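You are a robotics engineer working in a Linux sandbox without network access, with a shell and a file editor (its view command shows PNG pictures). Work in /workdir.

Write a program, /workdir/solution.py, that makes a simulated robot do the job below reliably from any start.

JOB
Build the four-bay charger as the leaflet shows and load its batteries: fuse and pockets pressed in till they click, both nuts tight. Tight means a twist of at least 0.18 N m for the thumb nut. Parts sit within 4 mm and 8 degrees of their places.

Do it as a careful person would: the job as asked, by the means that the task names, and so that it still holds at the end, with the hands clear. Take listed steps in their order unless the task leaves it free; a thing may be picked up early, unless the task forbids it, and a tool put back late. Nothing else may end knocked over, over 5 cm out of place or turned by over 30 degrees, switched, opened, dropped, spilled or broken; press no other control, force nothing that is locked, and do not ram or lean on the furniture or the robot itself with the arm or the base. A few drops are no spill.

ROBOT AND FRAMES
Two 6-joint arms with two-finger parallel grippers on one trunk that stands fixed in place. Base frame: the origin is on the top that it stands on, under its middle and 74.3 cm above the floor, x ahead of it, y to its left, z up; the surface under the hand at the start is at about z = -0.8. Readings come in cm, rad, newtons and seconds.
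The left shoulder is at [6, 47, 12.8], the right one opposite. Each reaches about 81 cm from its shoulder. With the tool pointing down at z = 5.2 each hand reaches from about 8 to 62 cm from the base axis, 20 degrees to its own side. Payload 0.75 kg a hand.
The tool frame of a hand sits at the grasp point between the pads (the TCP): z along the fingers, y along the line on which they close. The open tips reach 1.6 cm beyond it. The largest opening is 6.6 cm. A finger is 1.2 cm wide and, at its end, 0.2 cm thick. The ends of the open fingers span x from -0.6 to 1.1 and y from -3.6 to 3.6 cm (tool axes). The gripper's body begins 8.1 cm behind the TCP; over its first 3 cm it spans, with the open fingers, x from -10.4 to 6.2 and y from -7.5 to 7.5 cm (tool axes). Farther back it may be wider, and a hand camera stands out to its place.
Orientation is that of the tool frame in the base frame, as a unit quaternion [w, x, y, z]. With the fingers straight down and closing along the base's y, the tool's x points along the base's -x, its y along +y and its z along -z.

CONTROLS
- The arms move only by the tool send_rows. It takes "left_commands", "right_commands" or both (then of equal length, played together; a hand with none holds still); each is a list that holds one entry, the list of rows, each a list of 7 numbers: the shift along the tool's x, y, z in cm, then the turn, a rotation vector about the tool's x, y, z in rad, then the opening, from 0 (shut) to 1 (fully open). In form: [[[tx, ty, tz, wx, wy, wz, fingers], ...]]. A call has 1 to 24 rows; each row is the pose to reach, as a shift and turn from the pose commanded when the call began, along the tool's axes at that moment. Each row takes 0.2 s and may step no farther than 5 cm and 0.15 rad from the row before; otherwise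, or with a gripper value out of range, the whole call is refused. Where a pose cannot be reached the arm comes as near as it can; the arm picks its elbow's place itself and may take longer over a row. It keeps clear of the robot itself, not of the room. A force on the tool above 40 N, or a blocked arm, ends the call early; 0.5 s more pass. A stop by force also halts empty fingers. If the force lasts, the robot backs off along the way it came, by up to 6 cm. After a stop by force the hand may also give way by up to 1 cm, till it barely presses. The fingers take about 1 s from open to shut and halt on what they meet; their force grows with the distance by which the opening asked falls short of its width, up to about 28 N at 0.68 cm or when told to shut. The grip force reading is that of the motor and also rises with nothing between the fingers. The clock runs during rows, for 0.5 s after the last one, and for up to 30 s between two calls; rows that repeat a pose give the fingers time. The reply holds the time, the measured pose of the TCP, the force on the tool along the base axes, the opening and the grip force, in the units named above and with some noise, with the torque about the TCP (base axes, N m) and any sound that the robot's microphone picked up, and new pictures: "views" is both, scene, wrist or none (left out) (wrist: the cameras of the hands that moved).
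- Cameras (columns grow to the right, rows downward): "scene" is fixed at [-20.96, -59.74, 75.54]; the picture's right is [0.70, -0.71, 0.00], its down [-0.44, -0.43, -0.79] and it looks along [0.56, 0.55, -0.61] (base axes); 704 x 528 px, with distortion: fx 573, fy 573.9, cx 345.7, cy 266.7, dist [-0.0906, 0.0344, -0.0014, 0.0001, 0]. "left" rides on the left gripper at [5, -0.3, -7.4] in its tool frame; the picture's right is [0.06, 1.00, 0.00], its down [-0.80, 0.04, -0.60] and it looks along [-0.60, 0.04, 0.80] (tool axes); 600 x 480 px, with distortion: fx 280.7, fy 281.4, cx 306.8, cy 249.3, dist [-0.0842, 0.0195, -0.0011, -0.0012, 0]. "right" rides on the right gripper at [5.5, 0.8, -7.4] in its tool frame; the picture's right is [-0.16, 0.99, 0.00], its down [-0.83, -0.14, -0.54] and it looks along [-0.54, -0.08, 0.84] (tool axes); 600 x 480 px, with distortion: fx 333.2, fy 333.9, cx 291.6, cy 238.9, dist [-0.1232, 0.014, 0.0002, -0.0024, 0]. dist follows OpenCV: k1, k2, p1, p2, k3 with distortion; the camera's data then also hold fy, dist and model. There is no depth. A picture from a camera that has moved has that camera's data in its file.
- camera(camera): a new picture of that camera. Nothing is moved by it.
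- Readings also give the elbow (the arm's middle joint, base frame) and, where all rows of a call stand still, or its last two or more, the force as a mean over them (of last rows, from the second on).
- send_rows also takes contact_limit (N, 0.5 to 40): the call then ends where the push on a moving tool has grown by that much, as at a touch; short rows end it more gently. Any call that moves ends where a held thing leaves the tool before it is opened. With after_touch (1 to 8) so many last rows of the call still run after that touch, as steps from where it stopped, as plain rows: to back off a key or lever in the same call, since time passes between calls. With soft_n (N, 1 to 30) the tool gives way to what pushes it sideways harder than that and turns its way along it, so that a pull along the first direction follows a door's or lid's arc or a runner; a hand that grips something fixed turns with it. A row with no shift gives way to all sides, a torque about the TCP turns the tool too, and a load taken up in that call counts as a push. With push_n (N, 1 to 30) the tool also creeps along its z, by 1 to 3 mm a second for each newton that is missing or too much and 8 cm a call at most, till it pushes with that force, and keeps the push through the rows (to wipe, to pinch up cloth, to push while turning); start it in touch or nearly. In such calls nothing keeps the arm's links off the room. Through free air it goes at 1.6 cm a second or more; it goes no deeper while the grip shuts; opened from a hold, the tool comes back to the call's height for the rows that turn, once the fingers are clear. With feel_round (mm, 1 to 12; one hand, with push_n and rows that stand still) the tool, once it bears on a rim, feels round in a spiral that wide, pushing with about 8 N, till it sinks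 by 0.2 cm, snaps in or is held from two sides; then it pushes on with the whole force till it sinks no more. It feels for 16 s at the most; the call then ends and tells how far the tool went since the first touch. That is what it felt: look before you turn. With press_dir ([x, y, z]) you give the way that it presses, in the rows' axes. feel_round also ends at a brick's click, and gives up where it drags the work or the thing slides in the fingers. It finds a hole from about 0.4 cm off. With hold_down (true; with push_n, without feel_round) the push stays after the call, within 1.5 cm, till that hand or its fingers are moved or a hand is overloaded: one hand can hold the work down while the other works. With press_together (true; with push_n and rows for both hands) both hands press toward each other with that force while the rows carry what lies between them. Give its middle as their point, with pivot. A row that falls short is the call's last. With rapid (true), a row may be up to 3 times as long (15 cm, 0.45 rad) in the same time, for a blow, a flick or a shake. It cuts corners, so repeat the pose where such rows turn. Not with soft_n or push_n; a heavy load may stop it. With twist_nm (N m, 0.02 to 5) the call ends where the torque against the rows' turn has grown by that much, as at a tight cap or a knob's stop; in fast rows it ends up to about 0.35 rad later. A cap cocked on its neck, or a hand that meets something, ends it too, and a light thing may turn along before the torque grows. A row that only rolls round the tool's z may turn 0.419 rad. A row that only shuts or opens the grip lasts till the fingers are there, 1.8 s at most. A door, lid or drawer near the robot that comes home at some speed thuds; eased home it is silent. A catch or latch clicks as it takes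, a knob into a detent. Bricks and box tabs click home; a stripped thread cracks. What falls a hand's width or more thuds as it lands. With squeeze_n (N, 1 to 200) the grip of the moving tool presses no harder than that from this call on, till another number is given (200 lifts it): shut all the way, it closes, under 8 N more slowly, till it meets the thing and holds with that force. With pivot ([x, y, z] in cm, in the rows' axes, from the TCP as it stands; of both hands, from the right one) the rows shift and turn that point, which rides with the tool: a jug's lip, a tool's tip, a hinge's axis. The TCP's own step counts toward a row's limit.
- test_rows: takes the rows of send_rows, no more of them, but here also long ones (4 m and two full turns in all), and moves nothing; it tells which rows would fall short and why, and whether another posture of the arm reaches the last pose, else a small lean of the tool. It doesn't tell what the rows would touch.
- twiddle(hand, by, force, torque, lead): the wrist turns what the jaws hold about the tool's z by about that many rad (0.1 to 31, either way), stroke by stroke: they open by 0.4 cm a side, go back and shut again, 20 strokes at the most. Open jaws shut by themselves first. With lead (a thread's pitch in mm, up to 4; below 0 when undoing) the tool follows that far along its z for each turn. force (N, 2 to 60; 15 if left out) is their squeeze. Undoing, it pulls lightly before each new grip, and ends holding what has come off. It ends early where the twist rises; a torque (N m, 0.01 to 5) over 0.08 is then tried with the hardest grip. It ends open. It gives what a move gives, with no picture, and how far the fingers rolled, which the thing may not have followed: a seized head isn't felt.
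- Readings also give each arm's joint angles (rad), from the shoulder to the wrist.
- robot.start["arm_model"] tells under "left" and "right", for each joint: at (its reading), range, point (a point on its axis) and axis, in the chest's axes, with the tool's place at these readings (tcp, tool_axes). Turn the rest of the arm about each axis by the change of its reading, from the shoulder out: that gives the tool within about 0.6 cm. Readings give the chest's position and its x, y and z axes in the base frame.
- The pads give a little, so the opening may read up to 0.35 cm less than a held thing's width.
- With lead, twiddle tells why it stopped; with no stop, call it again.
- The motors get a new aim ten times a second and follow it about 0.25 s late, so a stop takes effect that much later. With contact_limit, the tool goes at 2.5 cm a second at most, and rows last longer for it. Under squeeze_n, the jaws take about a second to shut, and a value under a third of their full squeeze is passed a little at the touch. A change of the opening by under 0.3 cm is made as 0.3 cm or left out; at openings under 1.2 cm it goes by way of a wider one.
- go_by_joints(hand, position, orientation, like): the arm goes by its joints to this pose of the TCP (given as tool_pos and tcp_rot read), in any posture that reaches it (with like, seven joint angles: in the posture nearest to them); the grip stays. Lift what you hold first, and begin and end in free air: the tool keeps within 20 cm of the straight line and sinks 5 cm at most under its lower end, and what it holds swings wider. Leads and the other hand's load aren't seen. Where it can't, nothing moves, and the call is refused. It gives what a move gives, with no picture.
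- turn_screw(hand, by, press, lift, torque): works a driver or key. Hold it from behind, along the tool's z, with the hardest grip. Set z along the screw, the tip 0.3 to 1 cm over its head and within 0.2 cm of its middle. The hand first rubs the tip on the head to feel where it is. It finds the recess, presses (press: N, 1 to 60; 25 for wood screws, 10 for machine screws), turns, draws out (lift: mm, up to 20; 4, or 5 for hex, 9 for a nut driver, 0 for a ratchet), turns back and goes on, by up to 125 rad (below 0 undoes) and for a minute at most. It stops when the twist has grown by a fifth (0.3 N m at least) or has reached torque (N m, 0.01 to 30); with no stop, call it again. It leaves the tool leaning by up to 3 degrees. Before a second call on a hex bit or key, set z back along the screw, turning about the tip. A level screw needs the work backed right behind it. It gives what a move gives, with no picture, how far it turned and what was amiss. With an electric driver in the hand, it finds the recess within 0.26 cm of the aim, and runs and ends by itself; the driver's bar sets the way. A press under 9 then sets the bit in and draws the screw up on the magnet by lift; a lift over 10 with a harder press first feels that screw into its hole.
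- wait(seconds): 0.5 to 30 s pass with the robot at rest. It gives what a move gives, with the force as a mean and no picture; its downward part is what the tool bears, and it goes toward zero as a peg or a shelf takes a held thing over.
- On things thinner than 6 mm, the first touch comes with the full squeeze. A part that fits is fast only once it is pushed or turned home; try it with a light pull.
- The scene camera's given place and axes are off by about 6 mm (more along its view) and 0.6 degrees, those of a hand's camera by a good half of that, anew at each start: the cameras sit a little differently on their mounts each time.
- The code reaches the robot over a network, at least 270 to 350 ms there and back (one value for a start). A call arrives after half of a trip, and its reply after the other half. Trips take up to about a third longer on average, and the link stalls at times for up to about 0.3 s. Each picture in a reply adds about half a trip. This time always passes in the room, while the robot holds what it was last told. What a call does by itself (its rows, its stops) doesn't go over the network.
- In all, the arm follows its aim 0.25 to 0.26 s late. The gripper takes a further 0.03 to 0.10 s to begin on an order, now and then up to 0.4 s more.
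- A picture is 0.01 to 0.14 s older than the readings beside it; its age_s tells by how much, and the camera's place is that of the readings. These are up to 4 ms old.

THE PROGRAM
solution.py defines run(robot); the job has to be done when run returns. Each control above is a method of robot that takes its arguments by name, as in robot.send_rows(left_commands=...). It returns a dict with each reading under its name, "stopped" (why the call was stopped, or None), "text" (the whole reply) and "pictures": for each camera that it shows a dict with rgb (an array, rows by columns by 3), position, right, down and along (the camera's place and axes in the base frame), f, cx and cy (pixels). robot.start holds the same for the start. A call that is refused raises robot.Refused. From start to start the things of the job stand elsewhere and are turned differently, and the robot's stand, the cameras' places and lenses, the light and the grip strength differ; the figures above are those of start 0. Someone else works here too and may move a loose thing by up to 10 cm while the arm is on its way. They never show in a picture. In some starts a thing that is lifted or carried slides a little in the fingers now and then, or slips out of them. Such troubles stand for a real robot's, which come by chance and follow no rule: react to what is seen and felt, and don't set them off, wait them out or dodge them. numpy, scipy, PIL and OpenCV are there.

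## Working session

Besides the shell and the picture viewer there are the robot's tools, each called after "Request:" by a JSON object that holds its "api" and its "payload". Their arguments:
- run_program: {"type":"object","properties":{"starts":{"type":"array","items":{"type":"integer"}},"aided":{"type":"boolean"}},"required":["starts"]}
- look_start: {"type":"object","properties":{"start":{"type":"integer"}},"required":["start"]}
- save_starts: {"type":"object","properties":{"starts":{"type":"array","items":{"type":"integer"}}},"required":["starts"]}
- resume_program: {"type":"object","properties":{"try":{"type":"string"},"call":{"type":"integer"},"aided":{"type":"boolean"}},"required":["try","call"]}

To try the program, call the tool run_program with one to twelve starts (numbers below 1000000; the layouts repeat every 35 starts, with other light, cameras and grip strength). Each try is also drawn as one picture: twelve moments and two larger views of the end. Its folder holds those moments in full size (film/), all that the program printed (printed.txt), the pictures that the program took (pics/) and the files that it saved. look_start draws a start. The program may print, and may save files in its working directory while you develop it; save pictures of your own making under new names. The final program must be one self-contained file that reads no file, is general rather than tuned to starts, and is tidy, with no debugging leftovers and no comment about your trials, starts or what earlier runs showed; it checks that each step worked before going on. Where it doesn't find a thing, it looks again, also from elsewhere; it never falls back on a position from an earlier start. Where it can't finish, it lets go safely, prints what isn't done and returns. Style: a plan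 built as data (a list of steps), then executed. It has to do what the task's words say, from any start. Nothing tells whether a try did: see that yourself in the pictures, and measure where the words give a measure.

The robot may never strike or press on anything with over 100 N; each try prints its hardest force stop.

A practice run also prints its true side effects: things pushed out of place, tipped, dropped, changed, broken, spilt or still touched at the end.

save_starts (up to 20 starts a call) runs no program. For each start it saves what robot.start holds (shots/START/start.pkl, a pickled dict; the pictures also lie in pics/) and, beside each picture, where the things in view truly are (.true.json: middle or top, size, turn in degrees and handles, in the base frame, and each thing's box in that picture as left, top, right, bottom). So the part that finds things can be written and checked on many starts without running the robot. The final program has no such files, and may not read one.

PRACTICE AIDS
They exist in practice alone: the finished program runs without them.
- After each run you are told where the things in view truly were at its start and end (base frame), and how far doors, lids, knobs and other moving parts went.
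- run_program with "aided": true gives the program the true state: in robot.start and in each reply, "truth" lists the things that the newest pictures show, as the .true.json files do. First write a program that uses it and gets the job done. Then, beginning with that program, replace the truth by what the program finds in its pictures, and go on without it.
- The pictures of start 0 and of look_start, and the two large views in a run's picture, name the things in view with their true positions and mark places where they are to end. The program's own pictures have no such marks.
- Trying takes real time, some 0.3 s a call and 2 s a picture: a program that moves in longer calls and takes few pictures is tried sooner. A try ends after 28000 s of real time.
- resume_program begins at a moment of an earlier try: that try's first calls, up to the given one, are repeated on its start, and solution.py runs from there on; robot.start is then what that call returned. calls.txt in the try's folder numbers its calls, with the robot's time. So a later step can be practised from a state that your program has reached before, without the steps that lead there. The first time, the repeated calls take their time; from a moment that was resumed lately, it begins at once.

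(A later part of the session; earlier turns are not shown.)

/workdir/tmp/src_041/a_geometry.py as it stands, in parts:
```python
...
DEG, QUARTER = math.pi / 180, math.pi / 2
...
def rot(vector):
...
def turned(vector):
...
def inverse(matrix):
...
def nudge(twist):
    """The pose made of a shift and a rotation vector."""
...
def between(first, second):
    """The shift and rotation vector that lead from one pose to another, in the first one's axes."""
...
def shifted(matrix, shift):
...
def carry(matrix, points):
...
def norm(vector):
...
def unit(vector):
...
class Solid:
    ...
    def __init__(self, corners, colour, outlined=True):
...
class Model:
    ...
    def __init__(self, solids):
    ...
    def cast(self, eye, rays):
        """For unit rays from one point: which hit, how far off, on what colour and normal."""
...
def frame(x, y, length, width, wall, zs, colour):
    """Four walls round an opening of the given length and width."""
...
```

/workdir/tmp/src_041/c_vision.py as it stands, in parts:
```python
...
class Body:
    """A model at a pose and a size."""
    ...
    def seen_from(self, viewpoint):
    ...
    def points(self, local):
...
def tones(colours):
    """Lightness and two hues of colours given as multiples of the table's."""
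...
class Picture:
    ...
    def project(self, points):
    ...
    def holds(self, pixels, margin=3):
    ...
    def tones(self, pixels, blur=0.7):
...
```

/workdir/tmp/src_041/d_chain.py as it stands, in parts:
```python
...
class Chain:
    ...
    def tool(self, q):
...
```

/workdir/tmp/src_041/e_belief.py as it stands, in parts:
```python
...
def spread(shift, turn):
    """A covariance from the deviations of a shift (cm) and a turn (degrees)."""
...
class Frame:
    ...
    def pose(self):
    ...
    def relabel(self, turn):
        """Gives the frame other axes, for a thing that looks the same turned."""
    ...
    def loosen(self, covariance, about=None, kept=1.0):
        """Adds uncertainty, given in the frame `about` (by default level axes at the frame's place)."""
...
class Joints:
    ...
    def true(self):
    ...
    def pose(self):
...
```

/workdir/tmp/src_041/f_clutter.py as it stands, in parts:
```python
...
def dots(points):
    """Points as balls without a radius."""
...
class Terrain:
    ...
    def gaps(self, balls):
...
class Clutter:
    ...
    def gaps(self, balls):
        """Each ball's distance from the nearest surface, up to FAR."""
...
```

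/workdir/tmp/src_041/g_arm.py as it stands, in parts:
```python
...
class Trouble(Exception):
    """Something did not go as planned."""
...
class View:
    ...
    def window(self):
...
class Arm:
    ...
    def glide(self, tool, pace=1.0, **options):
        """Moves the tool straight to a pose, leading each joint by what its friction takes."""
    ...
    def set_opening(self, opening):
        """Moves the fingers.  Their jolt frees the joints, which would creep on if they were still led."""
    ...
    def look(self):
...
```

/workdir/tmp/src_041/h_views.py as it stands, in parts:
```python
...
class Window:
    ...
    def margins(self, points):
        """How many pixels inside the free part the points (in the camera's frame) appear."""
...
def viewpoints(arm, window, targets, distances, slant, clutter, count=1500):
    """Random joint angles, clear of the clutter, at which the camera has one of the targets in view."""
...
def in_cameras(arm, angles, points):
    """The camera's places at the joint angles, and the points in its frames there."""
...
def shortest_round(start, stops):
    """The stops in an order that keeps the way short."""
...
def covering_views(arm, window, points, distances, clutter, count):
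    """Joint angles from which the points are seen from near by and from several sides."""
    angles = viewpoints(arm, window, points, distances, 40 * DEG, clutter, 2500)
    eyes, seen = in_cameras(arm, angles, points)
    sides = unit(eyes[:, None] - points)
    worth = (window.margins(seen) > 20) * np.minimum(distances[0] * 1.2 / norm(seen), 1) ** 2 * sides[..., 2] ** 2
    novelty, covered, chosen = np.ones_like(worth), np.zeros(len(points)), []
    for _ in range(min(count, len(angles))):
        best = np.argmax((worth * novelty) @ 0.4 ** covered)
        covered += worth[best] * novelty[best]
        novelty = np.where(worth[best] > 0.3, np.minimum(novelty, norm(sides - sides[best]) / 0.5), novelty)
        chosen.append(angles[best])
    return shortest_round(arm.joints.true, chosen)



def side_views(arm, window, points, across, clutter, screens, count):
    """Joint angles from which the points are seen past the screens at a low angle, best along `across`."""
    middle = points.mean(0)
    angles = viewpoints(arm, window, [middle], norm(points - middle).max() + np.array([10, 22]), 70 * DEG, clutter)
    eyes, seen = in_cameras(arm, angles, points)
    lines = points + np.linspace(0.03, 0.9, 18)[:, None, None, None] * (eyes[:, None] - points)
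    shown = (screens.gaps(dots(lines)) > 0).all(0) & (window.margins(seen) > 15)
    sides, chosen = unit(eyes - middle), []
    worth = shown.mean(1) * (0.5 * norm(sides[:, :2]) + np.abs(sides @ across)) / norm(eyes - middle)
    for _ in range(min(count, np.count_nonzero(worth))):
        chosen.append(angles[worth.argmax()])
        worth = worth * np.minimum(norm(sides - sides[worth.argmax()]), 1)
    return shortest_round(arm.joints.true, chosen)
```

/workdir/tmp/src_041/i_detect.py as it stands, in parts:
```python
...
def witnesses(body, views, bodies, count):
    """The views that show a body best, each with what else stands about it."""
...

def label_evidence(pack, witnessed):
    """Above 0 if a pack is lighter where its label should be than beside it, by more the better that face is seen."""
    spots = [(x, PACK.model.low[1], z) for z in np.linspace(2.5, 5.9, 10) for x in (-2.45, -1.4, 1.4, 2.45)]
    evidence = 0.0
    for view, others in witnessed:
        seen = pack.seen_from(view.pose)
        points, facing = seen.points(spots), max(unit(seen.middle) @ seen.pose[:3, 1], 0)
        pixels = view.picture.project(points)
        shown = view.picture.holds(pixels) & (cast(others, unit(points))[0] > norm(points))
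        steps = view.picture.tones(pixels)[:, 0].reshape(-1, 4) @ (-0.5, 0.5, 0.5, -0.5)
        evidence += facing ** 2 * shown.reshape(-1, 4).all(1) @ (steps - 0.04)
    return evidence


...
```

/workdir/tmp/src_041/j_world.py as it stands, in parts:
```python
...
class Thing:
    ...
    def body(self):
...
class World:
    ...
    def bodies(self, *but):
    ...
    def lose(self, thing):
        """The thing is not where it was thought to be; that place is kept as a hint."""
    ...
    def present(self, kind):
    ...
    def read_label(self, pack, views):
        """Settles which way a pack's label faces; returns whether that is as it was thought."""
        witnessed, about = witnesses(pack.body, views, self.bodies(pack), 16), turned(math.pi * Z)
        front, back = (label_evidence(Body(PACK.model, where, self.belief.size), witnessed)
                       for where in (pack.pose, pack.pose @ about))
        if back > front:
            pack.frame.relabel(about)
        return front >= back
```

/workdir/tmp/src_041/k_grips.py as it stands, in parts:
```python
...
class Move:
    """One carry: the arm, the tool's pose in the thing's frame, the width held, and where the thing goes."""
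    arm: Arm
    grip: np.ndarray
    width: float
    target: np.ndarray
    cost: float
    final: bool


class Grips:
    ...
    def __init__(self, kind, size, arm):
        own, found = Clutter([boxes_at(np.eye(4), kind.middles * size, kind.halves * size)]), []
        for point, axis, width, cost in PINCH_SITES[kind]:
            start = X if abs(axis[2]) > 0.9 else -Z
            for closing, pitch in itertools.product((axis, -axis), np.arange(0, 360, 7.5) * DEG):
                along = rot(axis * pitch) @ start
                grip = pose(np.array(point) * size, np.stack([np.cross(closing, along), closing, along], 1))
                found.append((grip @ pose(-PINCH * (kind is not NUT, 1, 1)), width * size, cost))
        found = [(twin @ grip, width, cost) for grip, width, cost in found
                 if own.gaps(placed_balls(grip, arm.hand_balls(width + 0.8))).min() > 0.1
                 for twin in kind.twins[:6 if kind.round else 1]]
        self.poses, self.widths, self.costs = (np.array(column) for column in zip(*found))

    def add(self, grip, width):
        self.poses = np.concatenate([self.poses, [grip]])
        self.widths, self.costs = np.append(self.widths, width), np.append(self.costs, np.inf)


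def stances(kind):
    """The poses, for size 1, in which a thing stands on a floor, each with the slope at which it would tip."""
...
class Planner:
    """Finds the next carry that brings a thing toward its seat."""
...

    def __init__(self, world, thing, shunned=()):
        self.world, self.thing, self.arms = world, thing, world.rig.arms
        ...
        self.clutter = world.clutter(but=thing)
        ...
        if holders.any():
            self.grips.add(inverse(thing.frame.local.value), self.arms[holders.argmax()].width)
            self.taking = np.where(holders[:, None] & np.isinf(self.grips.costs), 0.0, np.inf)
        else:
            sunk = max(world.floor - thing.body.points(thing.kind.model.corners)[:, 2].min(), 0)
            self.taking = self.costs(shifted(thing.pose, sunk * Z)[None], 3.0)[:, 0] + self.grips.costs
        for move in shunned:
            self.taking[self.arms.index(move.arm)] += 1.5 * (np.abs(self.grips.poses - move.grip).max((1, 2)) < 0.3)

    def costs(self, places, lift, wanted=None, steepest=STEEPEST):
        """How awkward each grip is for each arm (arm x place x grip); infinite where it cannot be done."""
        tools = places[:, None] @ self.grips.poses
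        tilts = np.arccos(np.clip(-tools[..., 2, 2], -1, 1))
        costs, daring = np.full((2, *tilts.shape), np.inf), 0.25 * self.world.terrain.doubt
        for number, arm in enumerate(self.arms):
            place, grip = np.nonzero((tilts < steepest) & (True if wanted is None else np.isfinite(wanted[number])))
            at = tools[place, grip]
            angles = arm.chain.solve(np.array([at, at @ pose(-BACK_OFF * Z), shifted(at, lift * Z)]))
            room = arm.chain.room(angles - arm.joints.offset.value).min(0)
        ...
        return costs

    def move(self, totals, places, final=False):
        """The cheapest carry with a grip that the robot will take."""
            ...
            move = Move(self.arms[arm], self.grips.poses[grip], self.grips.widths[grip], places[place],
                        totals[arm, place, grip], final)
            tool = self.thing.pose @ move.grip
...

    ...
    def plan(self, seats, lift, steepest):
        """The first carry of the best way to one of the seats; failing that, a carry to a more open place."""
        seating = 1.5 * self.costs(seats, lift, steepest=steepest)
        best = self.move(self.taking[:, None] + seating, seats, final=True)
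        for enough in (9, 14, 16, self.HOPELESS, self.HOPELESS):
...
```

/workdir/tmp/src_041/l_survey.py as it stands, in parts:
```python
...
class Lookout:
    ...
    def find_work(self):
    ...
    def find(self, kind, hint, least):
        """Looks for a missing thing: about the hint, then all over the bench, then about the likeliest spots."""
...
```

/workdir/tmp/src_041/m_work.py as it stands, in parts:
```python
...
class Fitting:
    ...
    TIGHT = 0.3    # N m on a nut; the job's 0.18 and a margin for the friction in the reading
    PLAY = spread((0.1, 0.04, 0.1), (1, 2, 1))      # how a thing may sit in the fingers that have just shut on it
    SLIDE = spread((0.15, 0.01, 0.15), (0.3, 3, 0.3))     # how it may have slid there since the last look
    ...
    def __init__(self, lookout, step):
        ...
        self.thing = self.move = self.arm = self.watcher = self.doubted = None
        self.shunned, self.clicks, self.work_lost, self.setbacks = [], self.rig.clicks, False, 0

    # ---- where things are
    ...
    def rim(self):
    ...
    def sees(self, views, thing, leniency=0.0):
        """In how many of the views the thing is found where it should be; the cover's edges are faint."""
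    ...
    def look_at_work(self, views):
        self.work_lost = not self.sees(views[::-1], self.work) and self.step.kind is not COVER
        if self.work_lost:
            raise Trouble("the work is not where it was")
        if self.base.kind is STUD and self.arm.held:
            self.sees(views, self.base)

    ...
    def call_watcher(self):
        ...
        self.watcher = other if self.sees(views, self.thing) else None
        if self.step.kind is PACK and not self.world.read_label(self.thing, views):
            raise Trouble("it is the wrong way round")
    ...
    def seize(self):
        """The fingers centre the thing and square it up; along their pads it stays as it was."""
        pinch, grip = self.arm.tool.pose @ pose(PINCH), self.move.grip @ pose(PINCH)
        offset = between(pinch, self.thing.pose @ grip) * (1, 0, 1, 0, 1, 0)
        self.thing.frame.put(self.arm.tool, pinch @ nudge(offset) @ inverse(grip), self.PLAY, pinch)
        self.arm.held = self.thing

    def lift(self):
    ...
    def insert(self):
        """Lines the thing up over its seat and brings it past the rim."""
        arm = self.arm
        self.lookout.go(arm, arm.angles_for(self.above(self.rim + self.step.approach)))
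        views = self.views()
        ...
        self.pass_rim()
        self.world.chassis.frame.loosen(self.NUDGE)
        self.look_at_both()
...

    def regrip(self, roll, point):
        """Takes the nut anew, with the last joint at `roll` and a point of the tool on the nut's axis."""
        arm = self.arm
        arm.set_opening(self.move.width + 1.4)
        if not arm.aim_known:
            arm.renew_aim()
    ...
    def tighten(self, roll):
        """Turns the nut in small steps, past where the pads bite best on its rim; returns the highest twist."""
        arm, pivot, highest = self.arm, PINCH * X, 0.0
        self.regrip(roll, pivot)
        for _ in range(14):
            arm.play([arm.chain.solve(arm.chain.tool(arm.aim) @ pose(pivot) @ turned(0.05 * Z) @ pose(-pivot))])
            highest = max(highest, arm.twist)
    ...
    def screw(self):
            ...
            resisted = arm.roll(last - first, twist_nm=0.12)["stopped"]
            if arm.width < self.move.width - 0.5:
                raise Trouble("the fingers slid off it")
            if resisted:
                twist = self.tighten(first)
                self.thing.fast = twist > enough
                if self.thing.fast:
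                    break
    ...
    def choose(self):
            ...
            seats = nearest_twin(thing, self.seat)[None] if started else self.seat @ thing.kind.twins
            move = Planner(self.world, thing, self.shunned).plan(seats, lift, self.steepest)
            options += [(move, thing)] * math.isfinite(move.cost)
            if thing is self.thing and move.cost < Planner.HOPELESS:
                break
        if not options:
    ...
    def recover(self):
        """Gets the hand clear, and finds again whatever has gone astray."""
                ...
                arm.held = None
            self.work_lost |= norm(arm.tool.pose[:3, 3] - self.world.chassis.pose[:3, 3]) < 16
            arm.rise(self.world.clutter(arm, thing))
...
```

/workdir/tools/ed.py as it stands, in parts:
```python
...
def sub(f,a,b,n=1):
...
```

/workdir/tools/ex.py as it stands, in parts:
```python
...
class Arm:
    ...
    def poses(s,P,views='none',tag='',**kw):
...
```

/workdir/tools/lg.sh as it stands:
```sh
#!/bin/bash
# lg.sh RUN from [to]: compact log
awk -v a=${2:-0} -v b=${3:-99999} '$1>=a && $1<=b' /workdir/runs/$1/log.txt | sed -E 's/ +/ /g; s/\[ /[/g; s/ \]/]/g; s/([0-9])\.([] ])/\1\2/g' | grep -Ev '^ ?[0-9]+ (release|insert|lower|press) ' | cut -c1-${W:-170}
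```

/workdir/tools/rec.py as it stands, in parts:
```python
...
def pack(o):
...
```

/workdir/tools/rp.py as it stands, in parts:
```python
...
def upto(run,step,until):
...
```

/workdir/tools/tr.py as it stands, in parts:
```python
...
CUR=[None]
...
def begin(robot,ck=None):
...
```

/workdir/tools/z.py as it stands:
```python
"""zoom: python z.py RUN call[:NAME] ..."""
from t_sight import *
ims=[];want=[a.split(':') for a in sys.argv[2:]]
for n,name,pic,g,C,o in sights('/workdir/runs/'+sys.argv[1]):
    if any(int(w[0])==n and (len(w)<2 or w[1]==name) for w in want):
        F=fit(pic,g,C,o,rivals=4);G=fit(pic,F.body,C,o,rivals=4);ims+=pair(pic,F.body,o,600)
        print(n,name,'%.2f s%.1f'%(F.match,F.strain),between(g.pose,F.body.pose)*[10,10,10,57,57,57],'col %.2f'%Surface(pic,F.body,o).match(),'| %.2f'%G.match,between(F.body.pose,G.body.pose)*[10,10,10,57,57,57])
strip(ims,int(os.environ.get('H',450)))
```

```bash
cd /workdir/tools; cat t_sight.py | head -20; grep -n "def loft" -B22 -A16 ../src/a_geometry.py; grep -h 'sight . fuse ok' ../runs/04[01]*/log.txt | sed -E 's/ +/ /g' | head -60 | cut -c1-90
```

```text
from dev import *
import rec,dev
def sights(d,only=None):
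    L=rec.load(d+'/rec.pkl');B=lambda b:Body(FINGERS[b[0]] if b[0] in(1,-1) else getattr(dev,b[0]).model,b[1],b[2])
    for n,k,g,C,O in rec.load(d+'/sights.pkl'):
        if only in(None,n):yield n,g[0],Picture(rec.unpack(L[k][2])['pictures'][L[k][1]['camera']]),B(g),C,[B(o) for o in O]
if __name__=='__main__':
  R=np.random.default_rng(0)
  for d in sys.argv[2:]:
    out=d[-8:]
    for n,name,pic,g,C,O in sights(d):
        if name not in sys.argv[1]:continue
        t0=time.time();F=fit(pic,g,C,O,rivals=4);dt=time.time()-t0;good=0
        for i in range(5):
            G=fit(pic,F.body.changed(square_root(C)@R.normal(size=7)*.7),C,O,rivals=4)
            good+=norm(G.body.points(g.model.corners)-F.body.points(g.model.corners)).max()<.12
        out+=' %d:%.2f/%.1f/%d'%(n,F.match,F.strain,good)
    print(out,'%.2fs'%dt)

def pair(pic,b,o,size=800):
165-        return ray[nearest], far[nearest], colour[nearest], normal[nearest]
166-
167-
168-def block(xs, ys, zs, colour, outlined=True):
169-    return Solid(list(itertools.product(xs, ys, zs)), colour, outlined)
170-
171-
172-def box(x, y, length, width, zs, colour, outlined=True):
173-    return block((x - length / 2, x + length / 2), (y - width / 2, y + width / 2), zs, colour, outlined)
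174-
175-
176-def cone(x, y, rings, colour, outlined=True, sides=20):
177-    """A round solid through rings given as (diameter, height)."""
178-    turns = np.arange(sides) * 2 * math.pi / sides
179-    return Solid([(x + d / 2 * math.cos(a), y + d / 2 * math.sin(a), z) for d, z in rings for a in turns],
180-                 colour, outlined)
181-
182-
183-def rod(x, y, diameter, zs, colour, outlined=True):
184-    return cone(x, y, [(diameter, z) for z in zs], colour, outlined)
185-
186-
187:def loft(rings, colour, rounding=0.0):
188-    """A solid through rectangles given as (length, width, height), with rounded corners."""
189-    turns = np.linspace(0, math.pi / 2, 3 if rounding else 1)
190-    return Solid([(a * (length / 2 + rounding * (math.cos(t) - 1)), b * (width / 2 + rounding * (math.sin(t) - 1)), z)
191-                  for length, width, z in rings for a in (-1, 1) for b in (-1, 1) for t in turns], colour)
192-
193-
194-def frame(x, y, length, width, wall, zs, colour):
195-    """Four walls round an opening of the given length and width."""
196-    return [piece for side in (-1, 1) for piece in (
197-        box(x + side * (length + wall) / 2, y, wall, width + 2 * wall, zs, colour),
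198-        box(x, y + side * (width + wall) / 2, length + 2 * wall, wall, zs, colour))]
199-
200-
201-def ring(x, y, bore, diameter, zs, colour, sides=16):
202-    step = 2 * math.pi / sides
203-    return [Solid([(x + d / 2 * math.cos(a), y + d / 2 * math.sin(a), z)
 329 sight r fuse ok 0.71 n269 s0.6 [ 0.2 -0.3 -0.5 -0.2 -0. 0.2] T[ 0 5 -2] t90
 335 sight r fuse ok 0.84 n270 s1.5 [ 0.6 -0.4 0.5 0.1 -1.3 0.1] T[-1 6 -2] t90
 338 sight r fuse ok 0.73 n288 s1.1 [ 0.3 0.5 0.1 0.4 -0.4 3. ] T[4 4 0] t90
 348 sight r fuse ok 0.68 n167 s0.9 [-0.9 0.3 -0.3 -0.1 1.2 0.2] T[ 2 5 -2] t90
 354 sight r fuse ok 0.70 n244 s2.1 [-0.5 -4.2 0.4 -5.2 -0. 1.1] T[2 5 1] t90
 357 sight r fuse ok 0.67 n226 s0.9 [ 0.1 1.6 0.6 3.3 -0.1 -0.1] T[ 1 8 -1] t5
 359 sight l fuse ok 0.77 n133 s2.3 [ 0.1 0.7 0.6 2.2 -0.1 -0. ] T[1 8 0] t5
 367 sight l fuse ok 0.82 n101 s2.1 [ 0.1 -0.3 -0.3 0.1 -0.2 -0.1] T[1 7 0] t1
 367 sight r fuse ok 0.61 n239 s1.3 [-0. -0.2 0. -0.8 0. -0.1] T[1 7 0] t1
 375 sight l fuse ok 0.73 n73 s1.6 [ 0. -0.2 -0.4 -0.4 -0.1 -0.1] T[-1 7 -1] t1
 375 sight r fuse ok 0.73 n224 s1.8 [ 0. -0.4 0.1 -1.3 0.1 -0.3] T[-1 7 -1] t1
 382 sight l fuse ok 0.86 n83 s1.9 [ 0.5 0.5 -0.2 1.3 -0.5 -1. ] T[ 1 8 -1] t1
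 382 sight r fuse ok 0.71 n153 s1.4 [ 0.4 -0.3 -0.2 -0.7 -0. 0.2] T[ 0 7 -1] t1
 386 sight r fuse ok 0.69 n143 s1.2 [-0.1 0.1 -0. 0.1 0.3 0.4] T[ 1 7 -1] t1
 332 sight r fuse ok 0.84 n225 s0.8 [-0.6 -1.2 -0.2 -0.1 0. -0.2] T[-5 -5 -2] t90
 338 sight r fuse ok 0.84 n280 s0.9 [-0.7 -1.1 0.3 0.3 -0. -1.3] T[-5 -3 -1] t90
 341 sight r fuse ok 0.75 n278 s0.7 [ 0. -0. 0. 0.1 0.3 0.6] T[-4 -2 -2] t90
 352 sight r fuse ok 0.86 n93 s1.4 [ 0.5 -1. -2.4 -0.2 -1.4 -0.3] T[-3 -3 -2] t90
 358 sight r fuse ok 0.51 n211 s0.8 [ 0.1 -0.9 0.9 0.3 0.2 0.4] T[-3 -3 -1] t90
 362 sight r fuse ok 0.69 n173 s1.9 [ 0. -1. 2.9 1.1 0. -0.1] T[-3 -2 1] t1
 364 sight l fuse ok 0.70 n103 s1.5 [ 0.1 0.6 -2.2 -1.5 -0.3 0. ] T[-2 -3 -2] t1
 367 sight l fuse ok 0.77 n80 s1.3 [ 0.1 -0.1 0.2 -0. -0.3 0. ] T[-2 -2 -1] t2
 367 sight r fuse ok 0.54 n211 s1.0 [-0.2 0.2 0. 0.4 0.4 -0. ] T[-2 -2 -1] t2
 375 sight l fuse ok 0.78 n26 s0.5 [ 0.1 0.1 -0.5 -0.1 -0.2 -0. ] T[-2 -3 -2] t1
 375 sight r fuse ok 0.58 n212 s0.5 [-0. 0.1 -0.1 0.4 0.1 -0.1] T[-2 -3 -2] t1
 406 sight r fuse ok 0.68 n216 s0.5 [-0. -1.3 0. 0.1 -0.1 -0.1] T[ 5 -3 -3] t90
 412 sight r fuse ok 0.74 n317 s0.8 [ 0.7 -0.6 0.3 0.4 0.2 -0.4] T[ 3 -3 -3] t90
 416 sight r fuse ok 0.73 n318 s0.5 [-0.1 -0.1 0. -0.2 0.1 0.7] T[ 3 -2 -5] t90
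 426 sight l fuse ok 0.74 n248 s0.3 [ 0.1 0.5 -0.5 -0.2 0. -0. ] T[ 3 -2 -4] t90
 432 sight l fuse ok 0.68 n331 s0.9 [-0.6 -0.1 -0.8 -0.5 -1.8 0.1] T[ 3 -2 -3] t90
 435 sight l fuse ok 0.68 n332 s0.2 [-0.1 0. 0.1 0. -0.2 -0. ] T[ 4 -2 -3] t91
 443 sight l fuse ok 0.69 n260 s0.7 [ 0.1 0.5 1.9 -0.1 -0. 0.1] T[ 3 -1 -4] t90
 450 sight l fuse ok 0.82 n288 s1.0 [-1. -0.2 -0.1 -0.2 0.2 4.5] T[ 3 -1 -3] t90
 454 sight l fuse ok 0.81 n285 s0.9 [ 0. 0. -0. -0.1 0.6 -2. ] T[ 1 -3 -1] t90
 464 sight r fuse ok 0.63 n150 s1.1 [-1.4 -0.1 2. -0.1 3. 0.1] T[ 2 -2 -4] t90
 470 sight r fuse ok 0.54 n236 s2.0 [ 0.2 4.8 -0.3 2.6 -0.3 -0.2] T[ 1 -1 0] t90
 473 sight r fuse ok 0.69 n232 s0.8 [ 0.1 -0.6 1.6 0.2 -0.1 0.1] T[ 3 -2 0] t3
 476 sight r fuse ok 0.69 n231 s0.2 [-0. -0.2 -0.1 -0.1 0. -0.1] T[ 3 -2 0] t4
 484 sight r fuse ok 0.59 n195 s0.5 [-0. 0.7 0.3 2.1 0. -0.1] T[ 3 -2 0] t1
 489 sight r fuse ok 0.77 n128 s2.0 [-1. 1.3 -0.9 3.1 0.3 0.5] T[ 3 -3 0] t0
 492 sight r fuse ok 0.77 n91 s1.7 [-0. -0. -0. -0.2 -0.4 0.2] T[ 4 -2 0] t0
 498 sight r fuse ok 0.60 n200 s1.3 [-0.1 -1.6 -0. -5.2 0.7 0.1] T[ 3 -2 -1] t1
 502 sight r fuse ok 0.58 n200 s0.8 [ 0.1 -0.4 0.3 -1.7 -0.1 -0.3] T[ 3 -2 -1] t9
 505 sight l fuse ok 0.79 n145 s2.5 [ 0.1 2.4 0. 9.8 -0.1 0.2] T[ 2 -2 -1] t9
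 510 sight l fuse ok 0.80 n135 s1.4 [0. 0.4 0.2 0.5 0. 0. ] T[ 3 -2 -1] t2
 510 sight r fuse ok 0.57 n211 s1.6 [-0.1 0.3 -0.3 0.4 0.1 -0.2] T[ 3 -2 -2] t2
 515 sight l fuse ok 0.64 n93 s1.5 [ 0.1 -0.7 0.1 -1.2 -0.1 0.1] T[ 3 -1 -2] t1
 515 sight r fuse ok 0.50 n199 s1.5 [ 0.1 0.1 -0.3 -0.2 -0.1 -0.2] T[ 3 -1 -2] t1
 363 sight r fuse ok 0.79 n229 s1.0 [-0.6 -0.6 -0.2 0.2 0. -0.3] T[-3 -1 0] t90
 369 sight r fuse ok 0.75 n312 s1.0 [-1.5 1.6 -0.2 0.2 0.1 -0.4] T[-4 0 1] t90
 372 sight r fuse ok 0.75 n311 s0.3 [ 0. 0.1 0. -0.1 -0.1 0.3] T[-5 2 0] t90
 383 sight l fuse ok 0.74 n137 s0.5 [ 0.5 0.1 -0.9 -0.1 0.1 -0.1] T[-4 1 0] t90
 389 sight l fuse ok 0.48 n181 s1.6 [-0.1 9.2 0.8 16.7 0.2 1. ] T[-4 1 -4] t90
 393 sight l fuse ok 0.60 n171 s1.8 [-0. 2.1 3.4 2.1 -0.1 -0.5] T[-12 1 4] t17
 396 sight r fuse ok 0.86 n153 s3.4 [ 0.5 -11.9 -0.7 -19.5 -0.8 -0. ] T[-6 2 2] t17
 399 sight r fuse ok 0.85 n149 s1.0 [ 0.1 -0.1 -0.1 -0.4 -0.1 -0. ] T[-5 3 2] t2
 399 sight l fuse ok 0.53 n184 s0.9 [-0. -0. 0. -0. -0.1 0.3] T[-5 2 2] t2
 403 sight r fuse ok 0.86 n110 s1.0 [ 0.2 0.3 0.2 0.4 -0.4 -0.1] T[-5 2 2] t2
 403 sight l fuse ok 0.51 n184 s0.7 [-0. -0. -0. 0. -0.1 0.1] T[-5 2 2] t2
 410 sight r fuse ok 0.82 n123 s1.1 [ 0.3 -0.1 -0.5 0.2 0.3 -0.4] T[-5 2 1] t2
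```

```bash
cd /workdir/tools; cat > q.py <<'F'
from rp import *
import dev
def sv(arm, window, points, across, clutter, screens, count):
    middle = points.mean(0);st=arm.rig.random.bit_generator.state;out='%s %s'%(arm.side,middle.round())
    for d,sl in(((10,22),70),((10,22),80),((22,45),70),((22,45),80)):
        angles = viewpoints(arm, window, [middle], norm(points - middle).max() + np.array(d), sl * DEG, clutter)
        if not len(angles):out+=' | none';continue
        eyes, seen = in_cameras(arm, angles, points)
        lines = points + np.linspace(0.03, 0.9, 18)[:, None, None, None] * (eyes[:, None] - points)
        shown = (screens.gaps(dots(lines)) > 0).all(0) & (window.margins(seen) > 15)
        sides= unit(eyes - middle)
        worth = shown.mean(1) * (0.5 * norm(sides[:, :2]) + np.abs(sides @ across)) / norm(eyes - middle);b=worth.argmax()
        out+=' | n%d w%.3f d%.0f sh%.1f ac%.1f'%(len(angles),worth[b],norm(eyes[b]-middle),shown[b].mean(),abs(sides[b]@across))
    print(out);arm.rig.random.bit_generator.state=st
    return old(arm, window, points, across, clutter, screens, count)
old=dev.side_views;dev.side_views=sv
for run,step,n in(('041_start17',7,409),('041_start37',7,386),('041_start39',7,400),('041_start0',10,660),('041_start0',14,1036)):
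    print(run)
    try:upto(run,step,n)
    except AssertionError as e:print('div',e)
F
OMP_NUM_THREADS=1 python q.py
```

```text
041_start17
left [ 43. -27.   6.] | none | none | n49 w0.044 d27 sh1.0 ac0.7 | n46 w0.044 d27 sh0.9 ac0.8
041_start37
left [ 41. -27.   6.] | none | none | n33 w0.025 d43 sh0.8 ac0.9 | n32 w0.032 d31 sh0.9 ac0.6
left [28. -9.  6.] | none | n4 w0.063 d22 sh0.9 ac0.9 | n169 w0.054 d25 sh1.0 ac0.9 | n156 w0.056 d25 sh1.0 ac0.9
041_start39
left [ 38. -22.   6.] | none | none | n50 w0.044 d27 sh0.9 ac0.9 | n44 w0.040 d30 sh0.9 ac0.9
041_start0
right [30.  9. 11.] | none | n3 w0.019 d22 sh0.9 ac0.0 | n168 w0.017 d27 sh1.0 ac0.0 | n156 w0.018 d24 sh1.0 ac0.0
041_start0
right [24. 13. 10.] | none | none | n99 w0.032 d30 sh0.9 ac0.6 | n99 w0.026 d36 sh0.9 ac0.5
```

```bash
cd /workdir/tools; cat ed.py; cat > e1.py <<'F'
from ed import *
# far side views
sub('h_','''    return shortest_round(arm.joints.true, chosen)



def side_views''','''    return shortest_round(arm.joints.true, chosen)


def side_views''')
sub('h_','''    angles = viewpoints(arm, window, [middle], norm(points - middle).max() + np.array([10, 22]), 70 * DEG, clutter)
''','''    spans = norm(points - middle).max() + np.array([(10, 22), (22, 42)])
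    angles = np.vstack([viewpoints(arm, window, [middle], span, 70 * DEG, clutter) for span in spans])
''')
# band
sub('i_d','''def label_evidence(''','''def band_evidence(pack, witnessed):
    """How many points about a pack's band are seen to have its colour."""
    spots, count = list(itertools.product(range(-2, 3), (-0.75, 0.75), (6.3, 6.8, 7.3, 7.8))), 0
    for view, others in witnessed:
        seen = pack.seen_from(view.pose)
        points = seen.points(spots)
        pixels = view.picture.project(points)
        shown = view.picture.holds(pixels) & (cast([seen, *others], unit(points))[0] > norm(points))
        count += np.sum(shown & (view.picture.tones(pixels)[:, 1] < -0.35))
    return count


def label_evidence(''')
sub('j_','''        """Settles which way a pack's label faces; returns whether that is as it was thought."""
        witnessed, about = witnesses(pack.body, views, self.bodies(pack), 16), turned(math.pi * Z)
        front, back = (label_evidence(Body(PACK.model, where, self.belief.size), witnessed)
                       for where in (pack.pose, pack.pose @ about))
        if back > front:
            pack.frame.relabel(about)
        return front >= back
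''','''        """Settles at which end a pack's band and on which face its label is; returns whether it was thought so."""
        witnessed, middle, same = witnesses(pack.body, views, self.bodies(pack), 16), PACK.model.middle, True
        for evidence, axis in ((band_evidence, X), (label_evidence, Z)):
            about = pose(middle * self.belief.size, rot(math.pi * axis)) @ pose(-middle * self.belief.size)
            if evidence(Body(PACK.model, pack.pose @ about, self.belief.size), witnessed) > evidence(pack.body, witnessed):
                pack.frame.relabel(about)
                same = False
        return same
''')
F
python e1.py; grep -n "def relabel" -B42 -A12 ../src/e_belief.py
```

```text
import glob
def sub(f,a,b,n=1):
    f=f if f.startswith('/') else '/workdir/'+f if '/' in f else glob.glob('/workdir/src/'+f+'*.py')[0]
    s=open(f).read();assert s.count(a)>=1,(f,a);assert n==0 or s.count(a)==1,('multiple',f,a);open(f,'w').write(s.replace(a,b))
54-        """Takes in a measurement given in information form."""
55-        cross = self.covariance @ jacobian.T
56-        gain = cross @ np.linalg.inv(np.eye(len(gradient)) + information @ jacobian @ cross)
57-        self.covariance -= gain @ information @ cross.T
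58-        self.covariance = (self.covariance + self.covariance.T) / 2
59-        step = gain @ gradient
60-        for unknown in self.unknowns:
61-            unknown.correct(step[unknown.index])
62-
63-    def relation(self, viewpoint, frame):
64-        """A frame's pose in another, and how it depends on the unknowns."""
65-        (first, first_jacobian), (second, second_jacobian) = viewpoint.locate(), frame.locate()
66-        relative = inverse(first) @ second
67-        return relative, second_jacobian - adjoint(inverse(relative)) @ first_jacobian
68-
69-
70-class Frame:
71-    """A frame at an uncertain pose in its parent."""
72-
73-    def __init__(self, belief, parent, local, covariance):
74-        self.belief, self.parent = belief, parent
75-        self.local = belief.add(local, covariance)
76-
77-    @property
78-    def pose(self):
79-        return self.local.value if self.parent is None else self.parent.pose @ self.local.value
80-
81-    def locate(self):
82-        above, jacobian = self.parent.locate() if self.parent else (np.eye(4), np.zeros((6, Belief.ROOM)))
83-        jacobian = adjoint(inverse(self.local.value)) @ jacobian
84-        jacobian[:, self.local.index] += np.eye(6)
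85-        return above @ self.local.value, jacobian
86-
87-    def attach(self, parent):
88-        """From now on the frame moves with another parent."""
89-        relative, jacobian = self.belief.relation(parent, self)
90-        covariance, index = self.belief.covariance, self.local.index
91-        rows = jacobian @ covariance
92-        covariance[index], covariance[:, index] = rows, rows.T
93-        covariance[index, index] = rows @ jacobian.T
94-        self.parent, self.local.value = parent, relative
95-
96:    def relabel(self, turn):
97-        """Gives the frame other axes, for a thing that looks the same turned."""
98-        mapping, covariance, index = adjoint(inverse(turn)), self.belief.covariance, self.local.index
99-        covariance[index] = mapping @ covariance[index]
100-        covariance[:, index] = covariance[:, index] @ mapping.T
101-        self.local.value = self.local.value @ turn
102-
103-    def loosen(self, covariance, about=None, kept=1.0):
104-        """Adds uncertainty, given in the frame `about` (by default level axes at the frame's place)."""
105-        about = pose(self.pose[:3, 3]) if about is None else about
106-        mapping = adjoint(inverse(self.pose) @ about)
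107-        self.belief.forget(self.local, mapping @ covariance @ mapping.T, kept)
108-
```

```bash
cd /workdir/tools; cat > e1.py <<'F'
from ed import *
sub('i_d','''    spots, count = list(itertools.product(range(-2, 3), (-0.75, 0.75), (6.3, 6.8, 7.3, 7.8))), 0
''','''    girth = [*itertools.product(np.linspace(-2.4, 2.4, 9), (-0.75, 0.75)), (-2.97, 0), (2.97, 0)]
    spots, count = [(x, y, z) for x, y in girth for z in (6.2, 6.5, 6.8, 7.1)], 0
''')
sub('m_','''        if self.step.kind is PACK and not self.world''','''        if self.step.kind is PACK and self.watcher and not self.world''')
# holder as the work
sub('m_','''    @property
    def loose(self):''','''    @property
    def footing(self):
        """The frame by which the work stands on the bench."""
        return (self.world.chassis if self.base.fitted else self.base).frame

    @property
    def loose(self):''')
sub('m_','self.world.chassis.frame.loosen(','self.footing.loosen(',0)
sub('m_','''self.world.chassis.pose[:3, 3]) < 16''','''self.footing.pose[:3, 3]) < 16''')
sub('m_','''        if self.work_lost:
            self.lookout.find_work()
            self.work_lost = False
''','''        if self.work_lost and self.base.fitted:
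            self.lookout.find_work()
        elif self.work_lost:
            self.world.lose(self.base)
            self.lookout.find(self.base.kind, self.base.body.middle, DOUBTFUL)
        self.work_lost = False
''')
# nut
sub('m_','''    def regrip(self, roll, point):
        """Takes the nut anew, with the last joint at `roll` and a point of the tool on the nut's axis."""
        arm = self.arm
        arm.set_opening(self.move.width + 1.4)
''','''    def regrip(self, roll, point, afresh=False):
        """Takes the nut anew, with the last joint at `roll` and a point of the tool on the nut's axis."""
        arm = self.arm
        arm.set_opening(self.move.width + 1.4)
        if afresh:
            arm.glide(shifted(arm.tool.pose, 2.5 * Z))
''')
sub('m_','''        """Turns the nut in small steps, past where the pads bite best on its rim; returns the highest twist."""
        arm, pivot, highest = self.arm, PINCH * X, 0.0
        self.regrip(roll, pivot)
''','''        """Turns the nut in small steps, past where the pads bite best on its rim; returns the highest twist.
        The hand first goes up, since a fingertip that is caught in the rim feels like a tight nut."""
        arm, pivot, highest = self.arm, PINCH * X, 0.0
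        self.regrip(roll, pivot, afresh=True)
''')
sub('m_','''            if arm.width < self.move.width - 0.5:
                raise Trouble("the fingers slid off it")
            if resisted:
                twist = self.tighten(first)
                self.thing.fast = twist > enough
''','''            self.spun += arm.joints.true[5] - first
            if arm.width < self.move.width - 0.5:
                raise Trouble("the fingers slid off it")
            if resisted:
                twist = self.tighten(first)
                self.thing.fast = twist > enough and self.spun > self.THREAD
''')
sub('m_','''    PLAY = spread(''','''    THREAD = 20    # rad that a nut turns at the least from the stud's tip to its seat
    PLAY = spread(''')
sub('m_','''        self.shunned, self.clicks, self.work_lost, self.setbacks = [], self.rig.clicks, False, 0
''','''        self.shunned, self.clicks, self.work_lost, self.setbacks, self.spun = [], self.rig.clicks, False, 0, 0.0
''')
sub('m_','''        """Lines the thing up over its seat and brings it past the rim."""
        arm = self.arm
''','''        """Lines the thing up over its seat and brings it past the rim."""
        arm, self.spun = self.arm, 0.0
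''')
F
python e1.py; grep -n "def regrip" -A18 ../src/m_work.py
```

```text
280:    def regrip(self, roll, point, afresh=False):
281-        """Takes the nut anew, with the last joint at `roll` and a point of the tool on the nut's axis."""
282-        arm = self.arm
283-        arm.set_opening(self.move.width + 1.4)
284-        if afresh:
285-            arm.glide(shifted(arm.tool.pose, 2.5 * Z))
286-        if not arm.aim_known:
287-            arm.renew_aim()
288-        arm.roll(roll - arm.joints.true[5], twist_nm=0.25)
289-        self.footing.loosen(0.5 * self.NUDGE)
290-        self.sees([arm.look()], self.work)
291-        angles = np.append(arm.angles_for(shifted(self.seat @ self.move.grip, 0.1 * Z))[:5], roll)
292-        tool = arm.chain.tool(angles) @ arm.tool.local.value @ pose(-point)
293-        arm.glide(tool, 0.5)
294-        self.shut_at(tool, 0.35)
295-
296-    def tighten(self, roll):
297-        """Turns the nut in small steps, past where the pads bite best on its rim; returns the highest twist.
298-        The hand first goes up, since a fingertip that is caught in the rim feels like a tight nut."""
```

```bash
cd /workdir/tools; cat > e1.py <<'F'
from ed import *
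sub('m_','''            self.world.lose(self.base)
            self.lookout.find(self.base.kind, self.base.body.middle, DOUBTFUL)
''','''            self.footing.loosen(SHOVED)
''')
sub('k_','''    cost: float
    final: bool
''','''    cost: float
    final: bool
    skew: float    # rad by which the pads stand askew to the faces that they shut on
''')
sub('k_','''        self.poses, self.widths, self.costs = (np.array(column) for column in zip(*found))

    def add(self, grip, width):
        self.poses = np.concatenate([self.poses, [grip]])
        self.widths, self.costs = np.append(self.widths, width), np.append(self.costs, np.inf)
''','''        self.poses, self.widths, self.costs = (np.array(column) for column in zip(*found))
        self.skews = np.zeros(len(found))

    def add(self, poses, widths, skew=0.0):
        """Grips that serve for the first carry alone."""
        self.poses, self.widths = np.concatenate([self.poses, poses]), np.append(self.widths, widths)
        self.costs, self.skews = np.append(self.costs, [np.inf] * len(poses)), np.append(self.skews, [skew] * len(poses))
''')
sub('k_','''            self.grips.add(inverse(thing.frame.local.value), self.arms[holders.argmax()].width)
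''','''            self.grips.add([inverse(thing.frame.local.value)], self.arms[holders.argmax()].width)
''')
sub('k_','''            sunk = max(world.floor - thing.body.points(thing.kind.model.corners)[:, 2].min(), 0)
            self.taking = self.costs(shifted(thing.pose, sunk * Z)[None], 3.0)[:, 0] + self.grips.costs
''','''            sunk = max(world.floor - thing.body.points(thing.kind.model.corners)[:, 2].min(), 0)
            unwelcome = np.append(self.grips.costs, self.add_skewed() if askew else [])
            self.taking = self.costs(shifted(thing.pose, sunk * Z)[None], 3.0)[:, 0] + unwelcome
''')
sub('k_','''    def __init__(self, world, thing, shunned=()):''','''    def __init__(self, world, thing, shunned=(), askew=False):''')
sub('k_','''    def costs(self, places, lift, wanted=None, steepest=STEEPEST):''','''    def add_skewed(self):
        """Adds grips from above that lean sideways, for a thing that no square grip gets at; returns their costs."""
        grips, costs = self.grips, []
        steep = np.flatnonzero((self.thing.pose @ grips.poses)[:, 2, 2] < -0.8)
        for skew in np.array([-17, -10, 10, 17]) * DEG:
            lean = pose(PINCH - 0.1 * Z, rot(skew * X)) @ pose(-PINCH)
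            grips.add(grips.poses[steep] @ lean, grips.widths[steep] + 0.7 * abs(skew), skew)
            costs += list(grips.costs[steep] + 10 * abs(skew))
        return costs

    def costs(self, places, lift, wanted=None, steepest=STEEPEST):''')
sub('k_','''        tools = places[:, None] @ self.grips.poses
        tilts = np.arccos(np.clip(-tools[..., 2, 2], -1, 1))
''','''        tilts = np.arccos(np.clip(-places[:, 2, :3] @ self.grips.poses[:, :3, 2].T, -1, 1))
''')
sub('k_','''            at = tools[place, grip]
''','''            at = places[place] @ self.grips.poses[grip]
''')
sub('k_','''                        totals[arm, place, grip], final)''','''                        totals[arm, place, grip], final, self.grips.skews[grip])''')
sub('k_','''        seating = 1.5 * self.costs(seats, lift, steepest=steepest)
''','''        seating = np.where(self.grips.skews, np.inf, 1.5 * self.costs(seats, lift, steepest=steepest))
''')
sub('m_','''            move = Planner(self.world, thing, self.shunned).plan(seats, lift, self.steepest)
''','''            move = Planner(self.world, thing, self.shunned).plan(seats, lift, self.steepest)
            if math.isinf(move.cost) and self.setbacks > 1:
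                move = Planner(self.world, thing, self.shunned, askew=True).plan(seats, lift, self.steepest)
''')
sub('m_','''        pinch, grip = self.arm.tool.pose @ pose(PINCH), self.move.grip @ pose(PINCH)
        offset = between(pinch, self.thing.pose @ grip) * (1, 0, 1, 0, 1, 0)
        self.thing.frame.put(self.arm.tool, pinch @ nudge(offset) @ inverse(grip), self.PLAY, pinch)
''','''        pinch, grip = self.arm.tool.pose @ pose(PINCH), self.move.grip @ pose(PINCH)
        offset = between(pinch, self.thing.pose @ grip) * (1, 0, 1, 0, 1, 0) + (0, 0, 0, self.move.skew / 2, 0, 0)
        play = self.PLAY + spread(0, (self.move.skew / 2 / DEG, 0, 0))
        self.thing.frame.put(self.arm.tool, pinch @ nudge(offset) @ inverse(grip), play, pinch)
''')
F
python e1.py; grep -n "def spread" -A6 ../src/a_geometry.py
cat > /workdir/solution.py <<'F'
import os;os.environ['OMP_NUM_THREADS']='1'
import sys;sys.path.insert(0,'/workdir/tools')
import tr
from tr import *
def run(robot):
    R,L,k=tr.begin(robot,'041_start18/ck_0');W=L.world
    t=min(W.present(POCKET),key=lambda t:norm(t.pose[:2,3]-(14,32)))
    class F2(Fitting):
        loose=property(lambda s:[t]*t.found)
        seat=property(lambda s:W.chassis.pose@pose(np.array([4.1,4.7,5.25])))
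    F=CUR[0]=F2(L,PLAN[14]);n=0
    for i in range(8):
        try:
            W.terrain.doubt=min(.15*F.setbacks,1);t0=time.process_time();F.carry();print('carried',F.move.skew,time.process_time()-t0);break
        except Trouble as e:
            print(R.n,e);F.setbacks+=1;F.shunned+=[F.move]*bool(F.move);F.recover()
    F.sees([F.arm.look()],t)
F
ls ../runs/041_start18/ck_0*; python -c "import dev"
```

```text
../runs/041_start18/ck_0_100.pkl
```

Request:
{"api": "resume_program", "payload": {"try": "041_start18", "call": 100, "aided": true}}

```text
start 18: the program ran to its end; ended at 254 s after 59 calls; force stops 0; side effects: none; picture: runs/043_start18/film.png
truly, at the start (base frame, cm): charger chassis middle [24.8, 3.9, 3.6], turned -179.0 degrees; power supply middle [25.9, 22.8, 1.5], turned -101.0 degrees; circuit card middle [42.7, -1.1, 2.4], turned 111.0 degrees; circuit card middle [44.4, -3.1, 2.4], turned 112.0 degrees; circuit card middle [45.8, -6.5, 2.4], turned 110.0 degrees; circuit card middle [47.2, -10.0, 2.4], turned 112.0 degrees; cooling fan middle [30.0, -16.7, 1.8], turned 171.0 degrees; capacitor middle [30.2, -11.8, 1.6], turned 32.0 degrees; charger cover middle [45.5, 36.5, 3.7], turned -167.0 degrees; training pack middle [31.7, -30.5, 4.2], turned 65.0 degrees; training pack middle [35.9, -32.5, 4.2], turned 65.0 degrees; training pack middle [40.2, -34.5, 4.2], turned 65.0 degrees; training pack middle [44.5, -36.6, 4.2], turned 65.0 degrees; fuse middle [12.9, -21.1, 0.2], turned 167.0 degrees; thumb nut middle [35.8, -7.2, 0.6], turned 160.0 degrees; thumb nut middle [22.9, -6.6, 0.6], turned -81.0 degrees
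truly, at the end (base frame, cm): charger chassis middle [24.8, 3.9, 3.6], turned -179.0 degrees; power supply middle [25.9, 22.8, 1.5], turned -101.0 degrees; circuit card middle [42.7, -1.1, 2.4], turned 111.0 degrees; circuit card middle [44.4, -3.1, 2.4], turned 112.0 degrees; circuit card middle [45.8, -6.5, 2.4], turned 110.0 degrees; circuit card middle [47.2, -10.0, 2.4], turned 112.0 degrees; cooling fan middle [30.0, -16.7, 1.8], turned 171.0 degrees; capacitor middle [30.2, -11.8, 1.6], turned 32.0 degrees; charger cover middle [45.5, 36.5, 3.7], turned -167.0 degrees; training pack middle [31.7, -30.5, 4.2], turned 65.0 degrees; training pack middle [35.9, -32.5, 4.2], turned 65.0 degrees; training pack middle [40.2, -34.5, 4.2], turned 65.0 degrees; training pack middle [44.5, -36.6, 4.2], turned 65.0 degrees; fuse middle [12.9, -21.1, 0.2], turned 167.0 degrees; thumb nut middle [22.9, -6.6, 0.6], turned -81.0 degrees; battery pocket middle [0.5, 23.9, 1.0], turned 75.0 degrees
108 no grip brings it to its seat
119 no grip brings it to its seat
148 it is not to be seen in the fingers
carried 0.0 1.4344040899999992
```

```bash
cd /workdir/tools; ./lg.sh 043_start18 100 170 | cut -c1-140; python calls.py 043_start18 36 50 | cut -c1-170; H=300 python z.py 043_start18 148 150 | cut -c1-100
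```

```text
 139 CARRY pocket left via [20 29] from [14 32] tilt 38 53 w3.64 cost 15.8
 142 sight l pocket ok 0.59 n325 s1.4 [-1.1 1 -0.7 -0.1 -0.1 -0.6] 
 143 settle 0 0.083
 146 grasp [-0.6 1.1 0.4 5 -0.2 -0] w3.29
 148 sight l pocket FAIL 0.38 n406 s1.5 [0 0 0 0 0 0] 
 148 sight l pocket FAIL 0.19 n398 s1.6 [0 0 0 0 0 0] 
 150 sight l pocket ok 0.53 n435 s1.6 [-0.1 0.8 2.2 -6.3 4.6 0.5] 
 150 CARRY pocket left via [10 22] from [14 32] tilt 38 52 w3.29 cost 11.1
 152 sight l pocket ok 0.58 n429 s1.5 [-0.8 -0.4 0.2 0.4 -0.1 0.2] 
 155 dip 0.12 [-1 -1.3 0.1 -0.1 0.1 0.3] F[0 1 7] w3.29
 159 sight l pocket ok 0.59 n305 s0.6 [-0.3 -0.5 0.3 -0.2 -0.2 0.1] 
36 test_rows left 2 [-46.43  10.16  -6.77   0.34  -1.26   1.49   0.8 ]      left hand would fall short: row 2 (row 2: the arm would meet the robot's body; short by 6.9 cm
37 test_rows left 2 [-46.28  11.17  -6.59   0.34  -1.26   1.49   0.8 ]      left hand would fall short: row 2 (row 2: the arm would meet the robot's body; short by 6.8 cm
38 test_rows left 2 [-45.78  11.64  -6.65   0.03  -1.18   1.38   0.8 ]      every row is in reach
39 test_rows left 2 [-45.78  11.64  -6.65   0.03  -1.18   1.38   0.8 ]      every row is in reach
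40 send_rows left 13 [-31.    18.13  -5.04   0.    -0.84   1.     0.69]  [6.77, 17.53, 8.59] [-0.1, -5.1, -1.6] 4.5 0.0 
41 send_rows left 5 [-8.09  7.9   5.26  0.02 -0.34  0.36  0.69]  [8.48, 29.48, 5.93] [-1.2, -4.5, -2.0] 4.5 0.0 
42 camera left 0       
43 send_rows left 3 [-0.14  0.19  2.31 -0.01 -0.02  0.01  0.66]  [9.77, 30.42, 4.54] [-0.3, 0.7, 2.2] 4.5 0.2 
44 send_rows left 7 [ 0.08  0.2   3.02 -0.    0.    0.01  0.66]  [11.27, 31.54, 2.18] [-1.2, -1.2, 2.3] 4.5 0.0 
45 send_rows left 1 [ 0.06 -0.2  -0.31  0.01  0.01 -0.    0.66]  [11.31, 31.55, 2.15] [-0.7, 1.4, 0.2] 4.5 0.1 
46 send_rows left 2 [0. 0. 0. 0. 0. 0. 0.]  [11.36, 31.51, 2.17] [0.7, -0.5, 2.3] 3.29 32.8 
47 send_rows left 7 [-1.97  0.18 -2.63  0.01  0.   -0.01  0.  ]  [11.39, 31.46, 5.15] [0.5, 0.1, -4.4] 3.29 33.4 
48 camera left 0       
49 send_rows left 9 [-3.8   0.65 -4.74 -0.   -0.   -0.01  0.  ]  [11.45, 31.48, 11.18] [0.7, -0.2, -3.2] 3.29 32.7 
50 camera left 0       
148 POCKET 0.41 s1.7 [-0.48 -0.35  1.82 -4.77  3.13  2.52] col 0.44 | 0.45 [ 0.34  1.15  0.69 -1.39 
148 POCKET 0.19 s1.6 [-0.33  0.62  1.42  1.16  0.99  1.21] col 0.45 | 0.24 [ -3.62   3.4    1.87  -8
150 POCKET 0.53 s1.6 [ 0.05  0.92  2.36 -6.3   4.56  0.54] col 0.40 | 0.53 [0.01 0.02 0.01 0.05 0.04
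```

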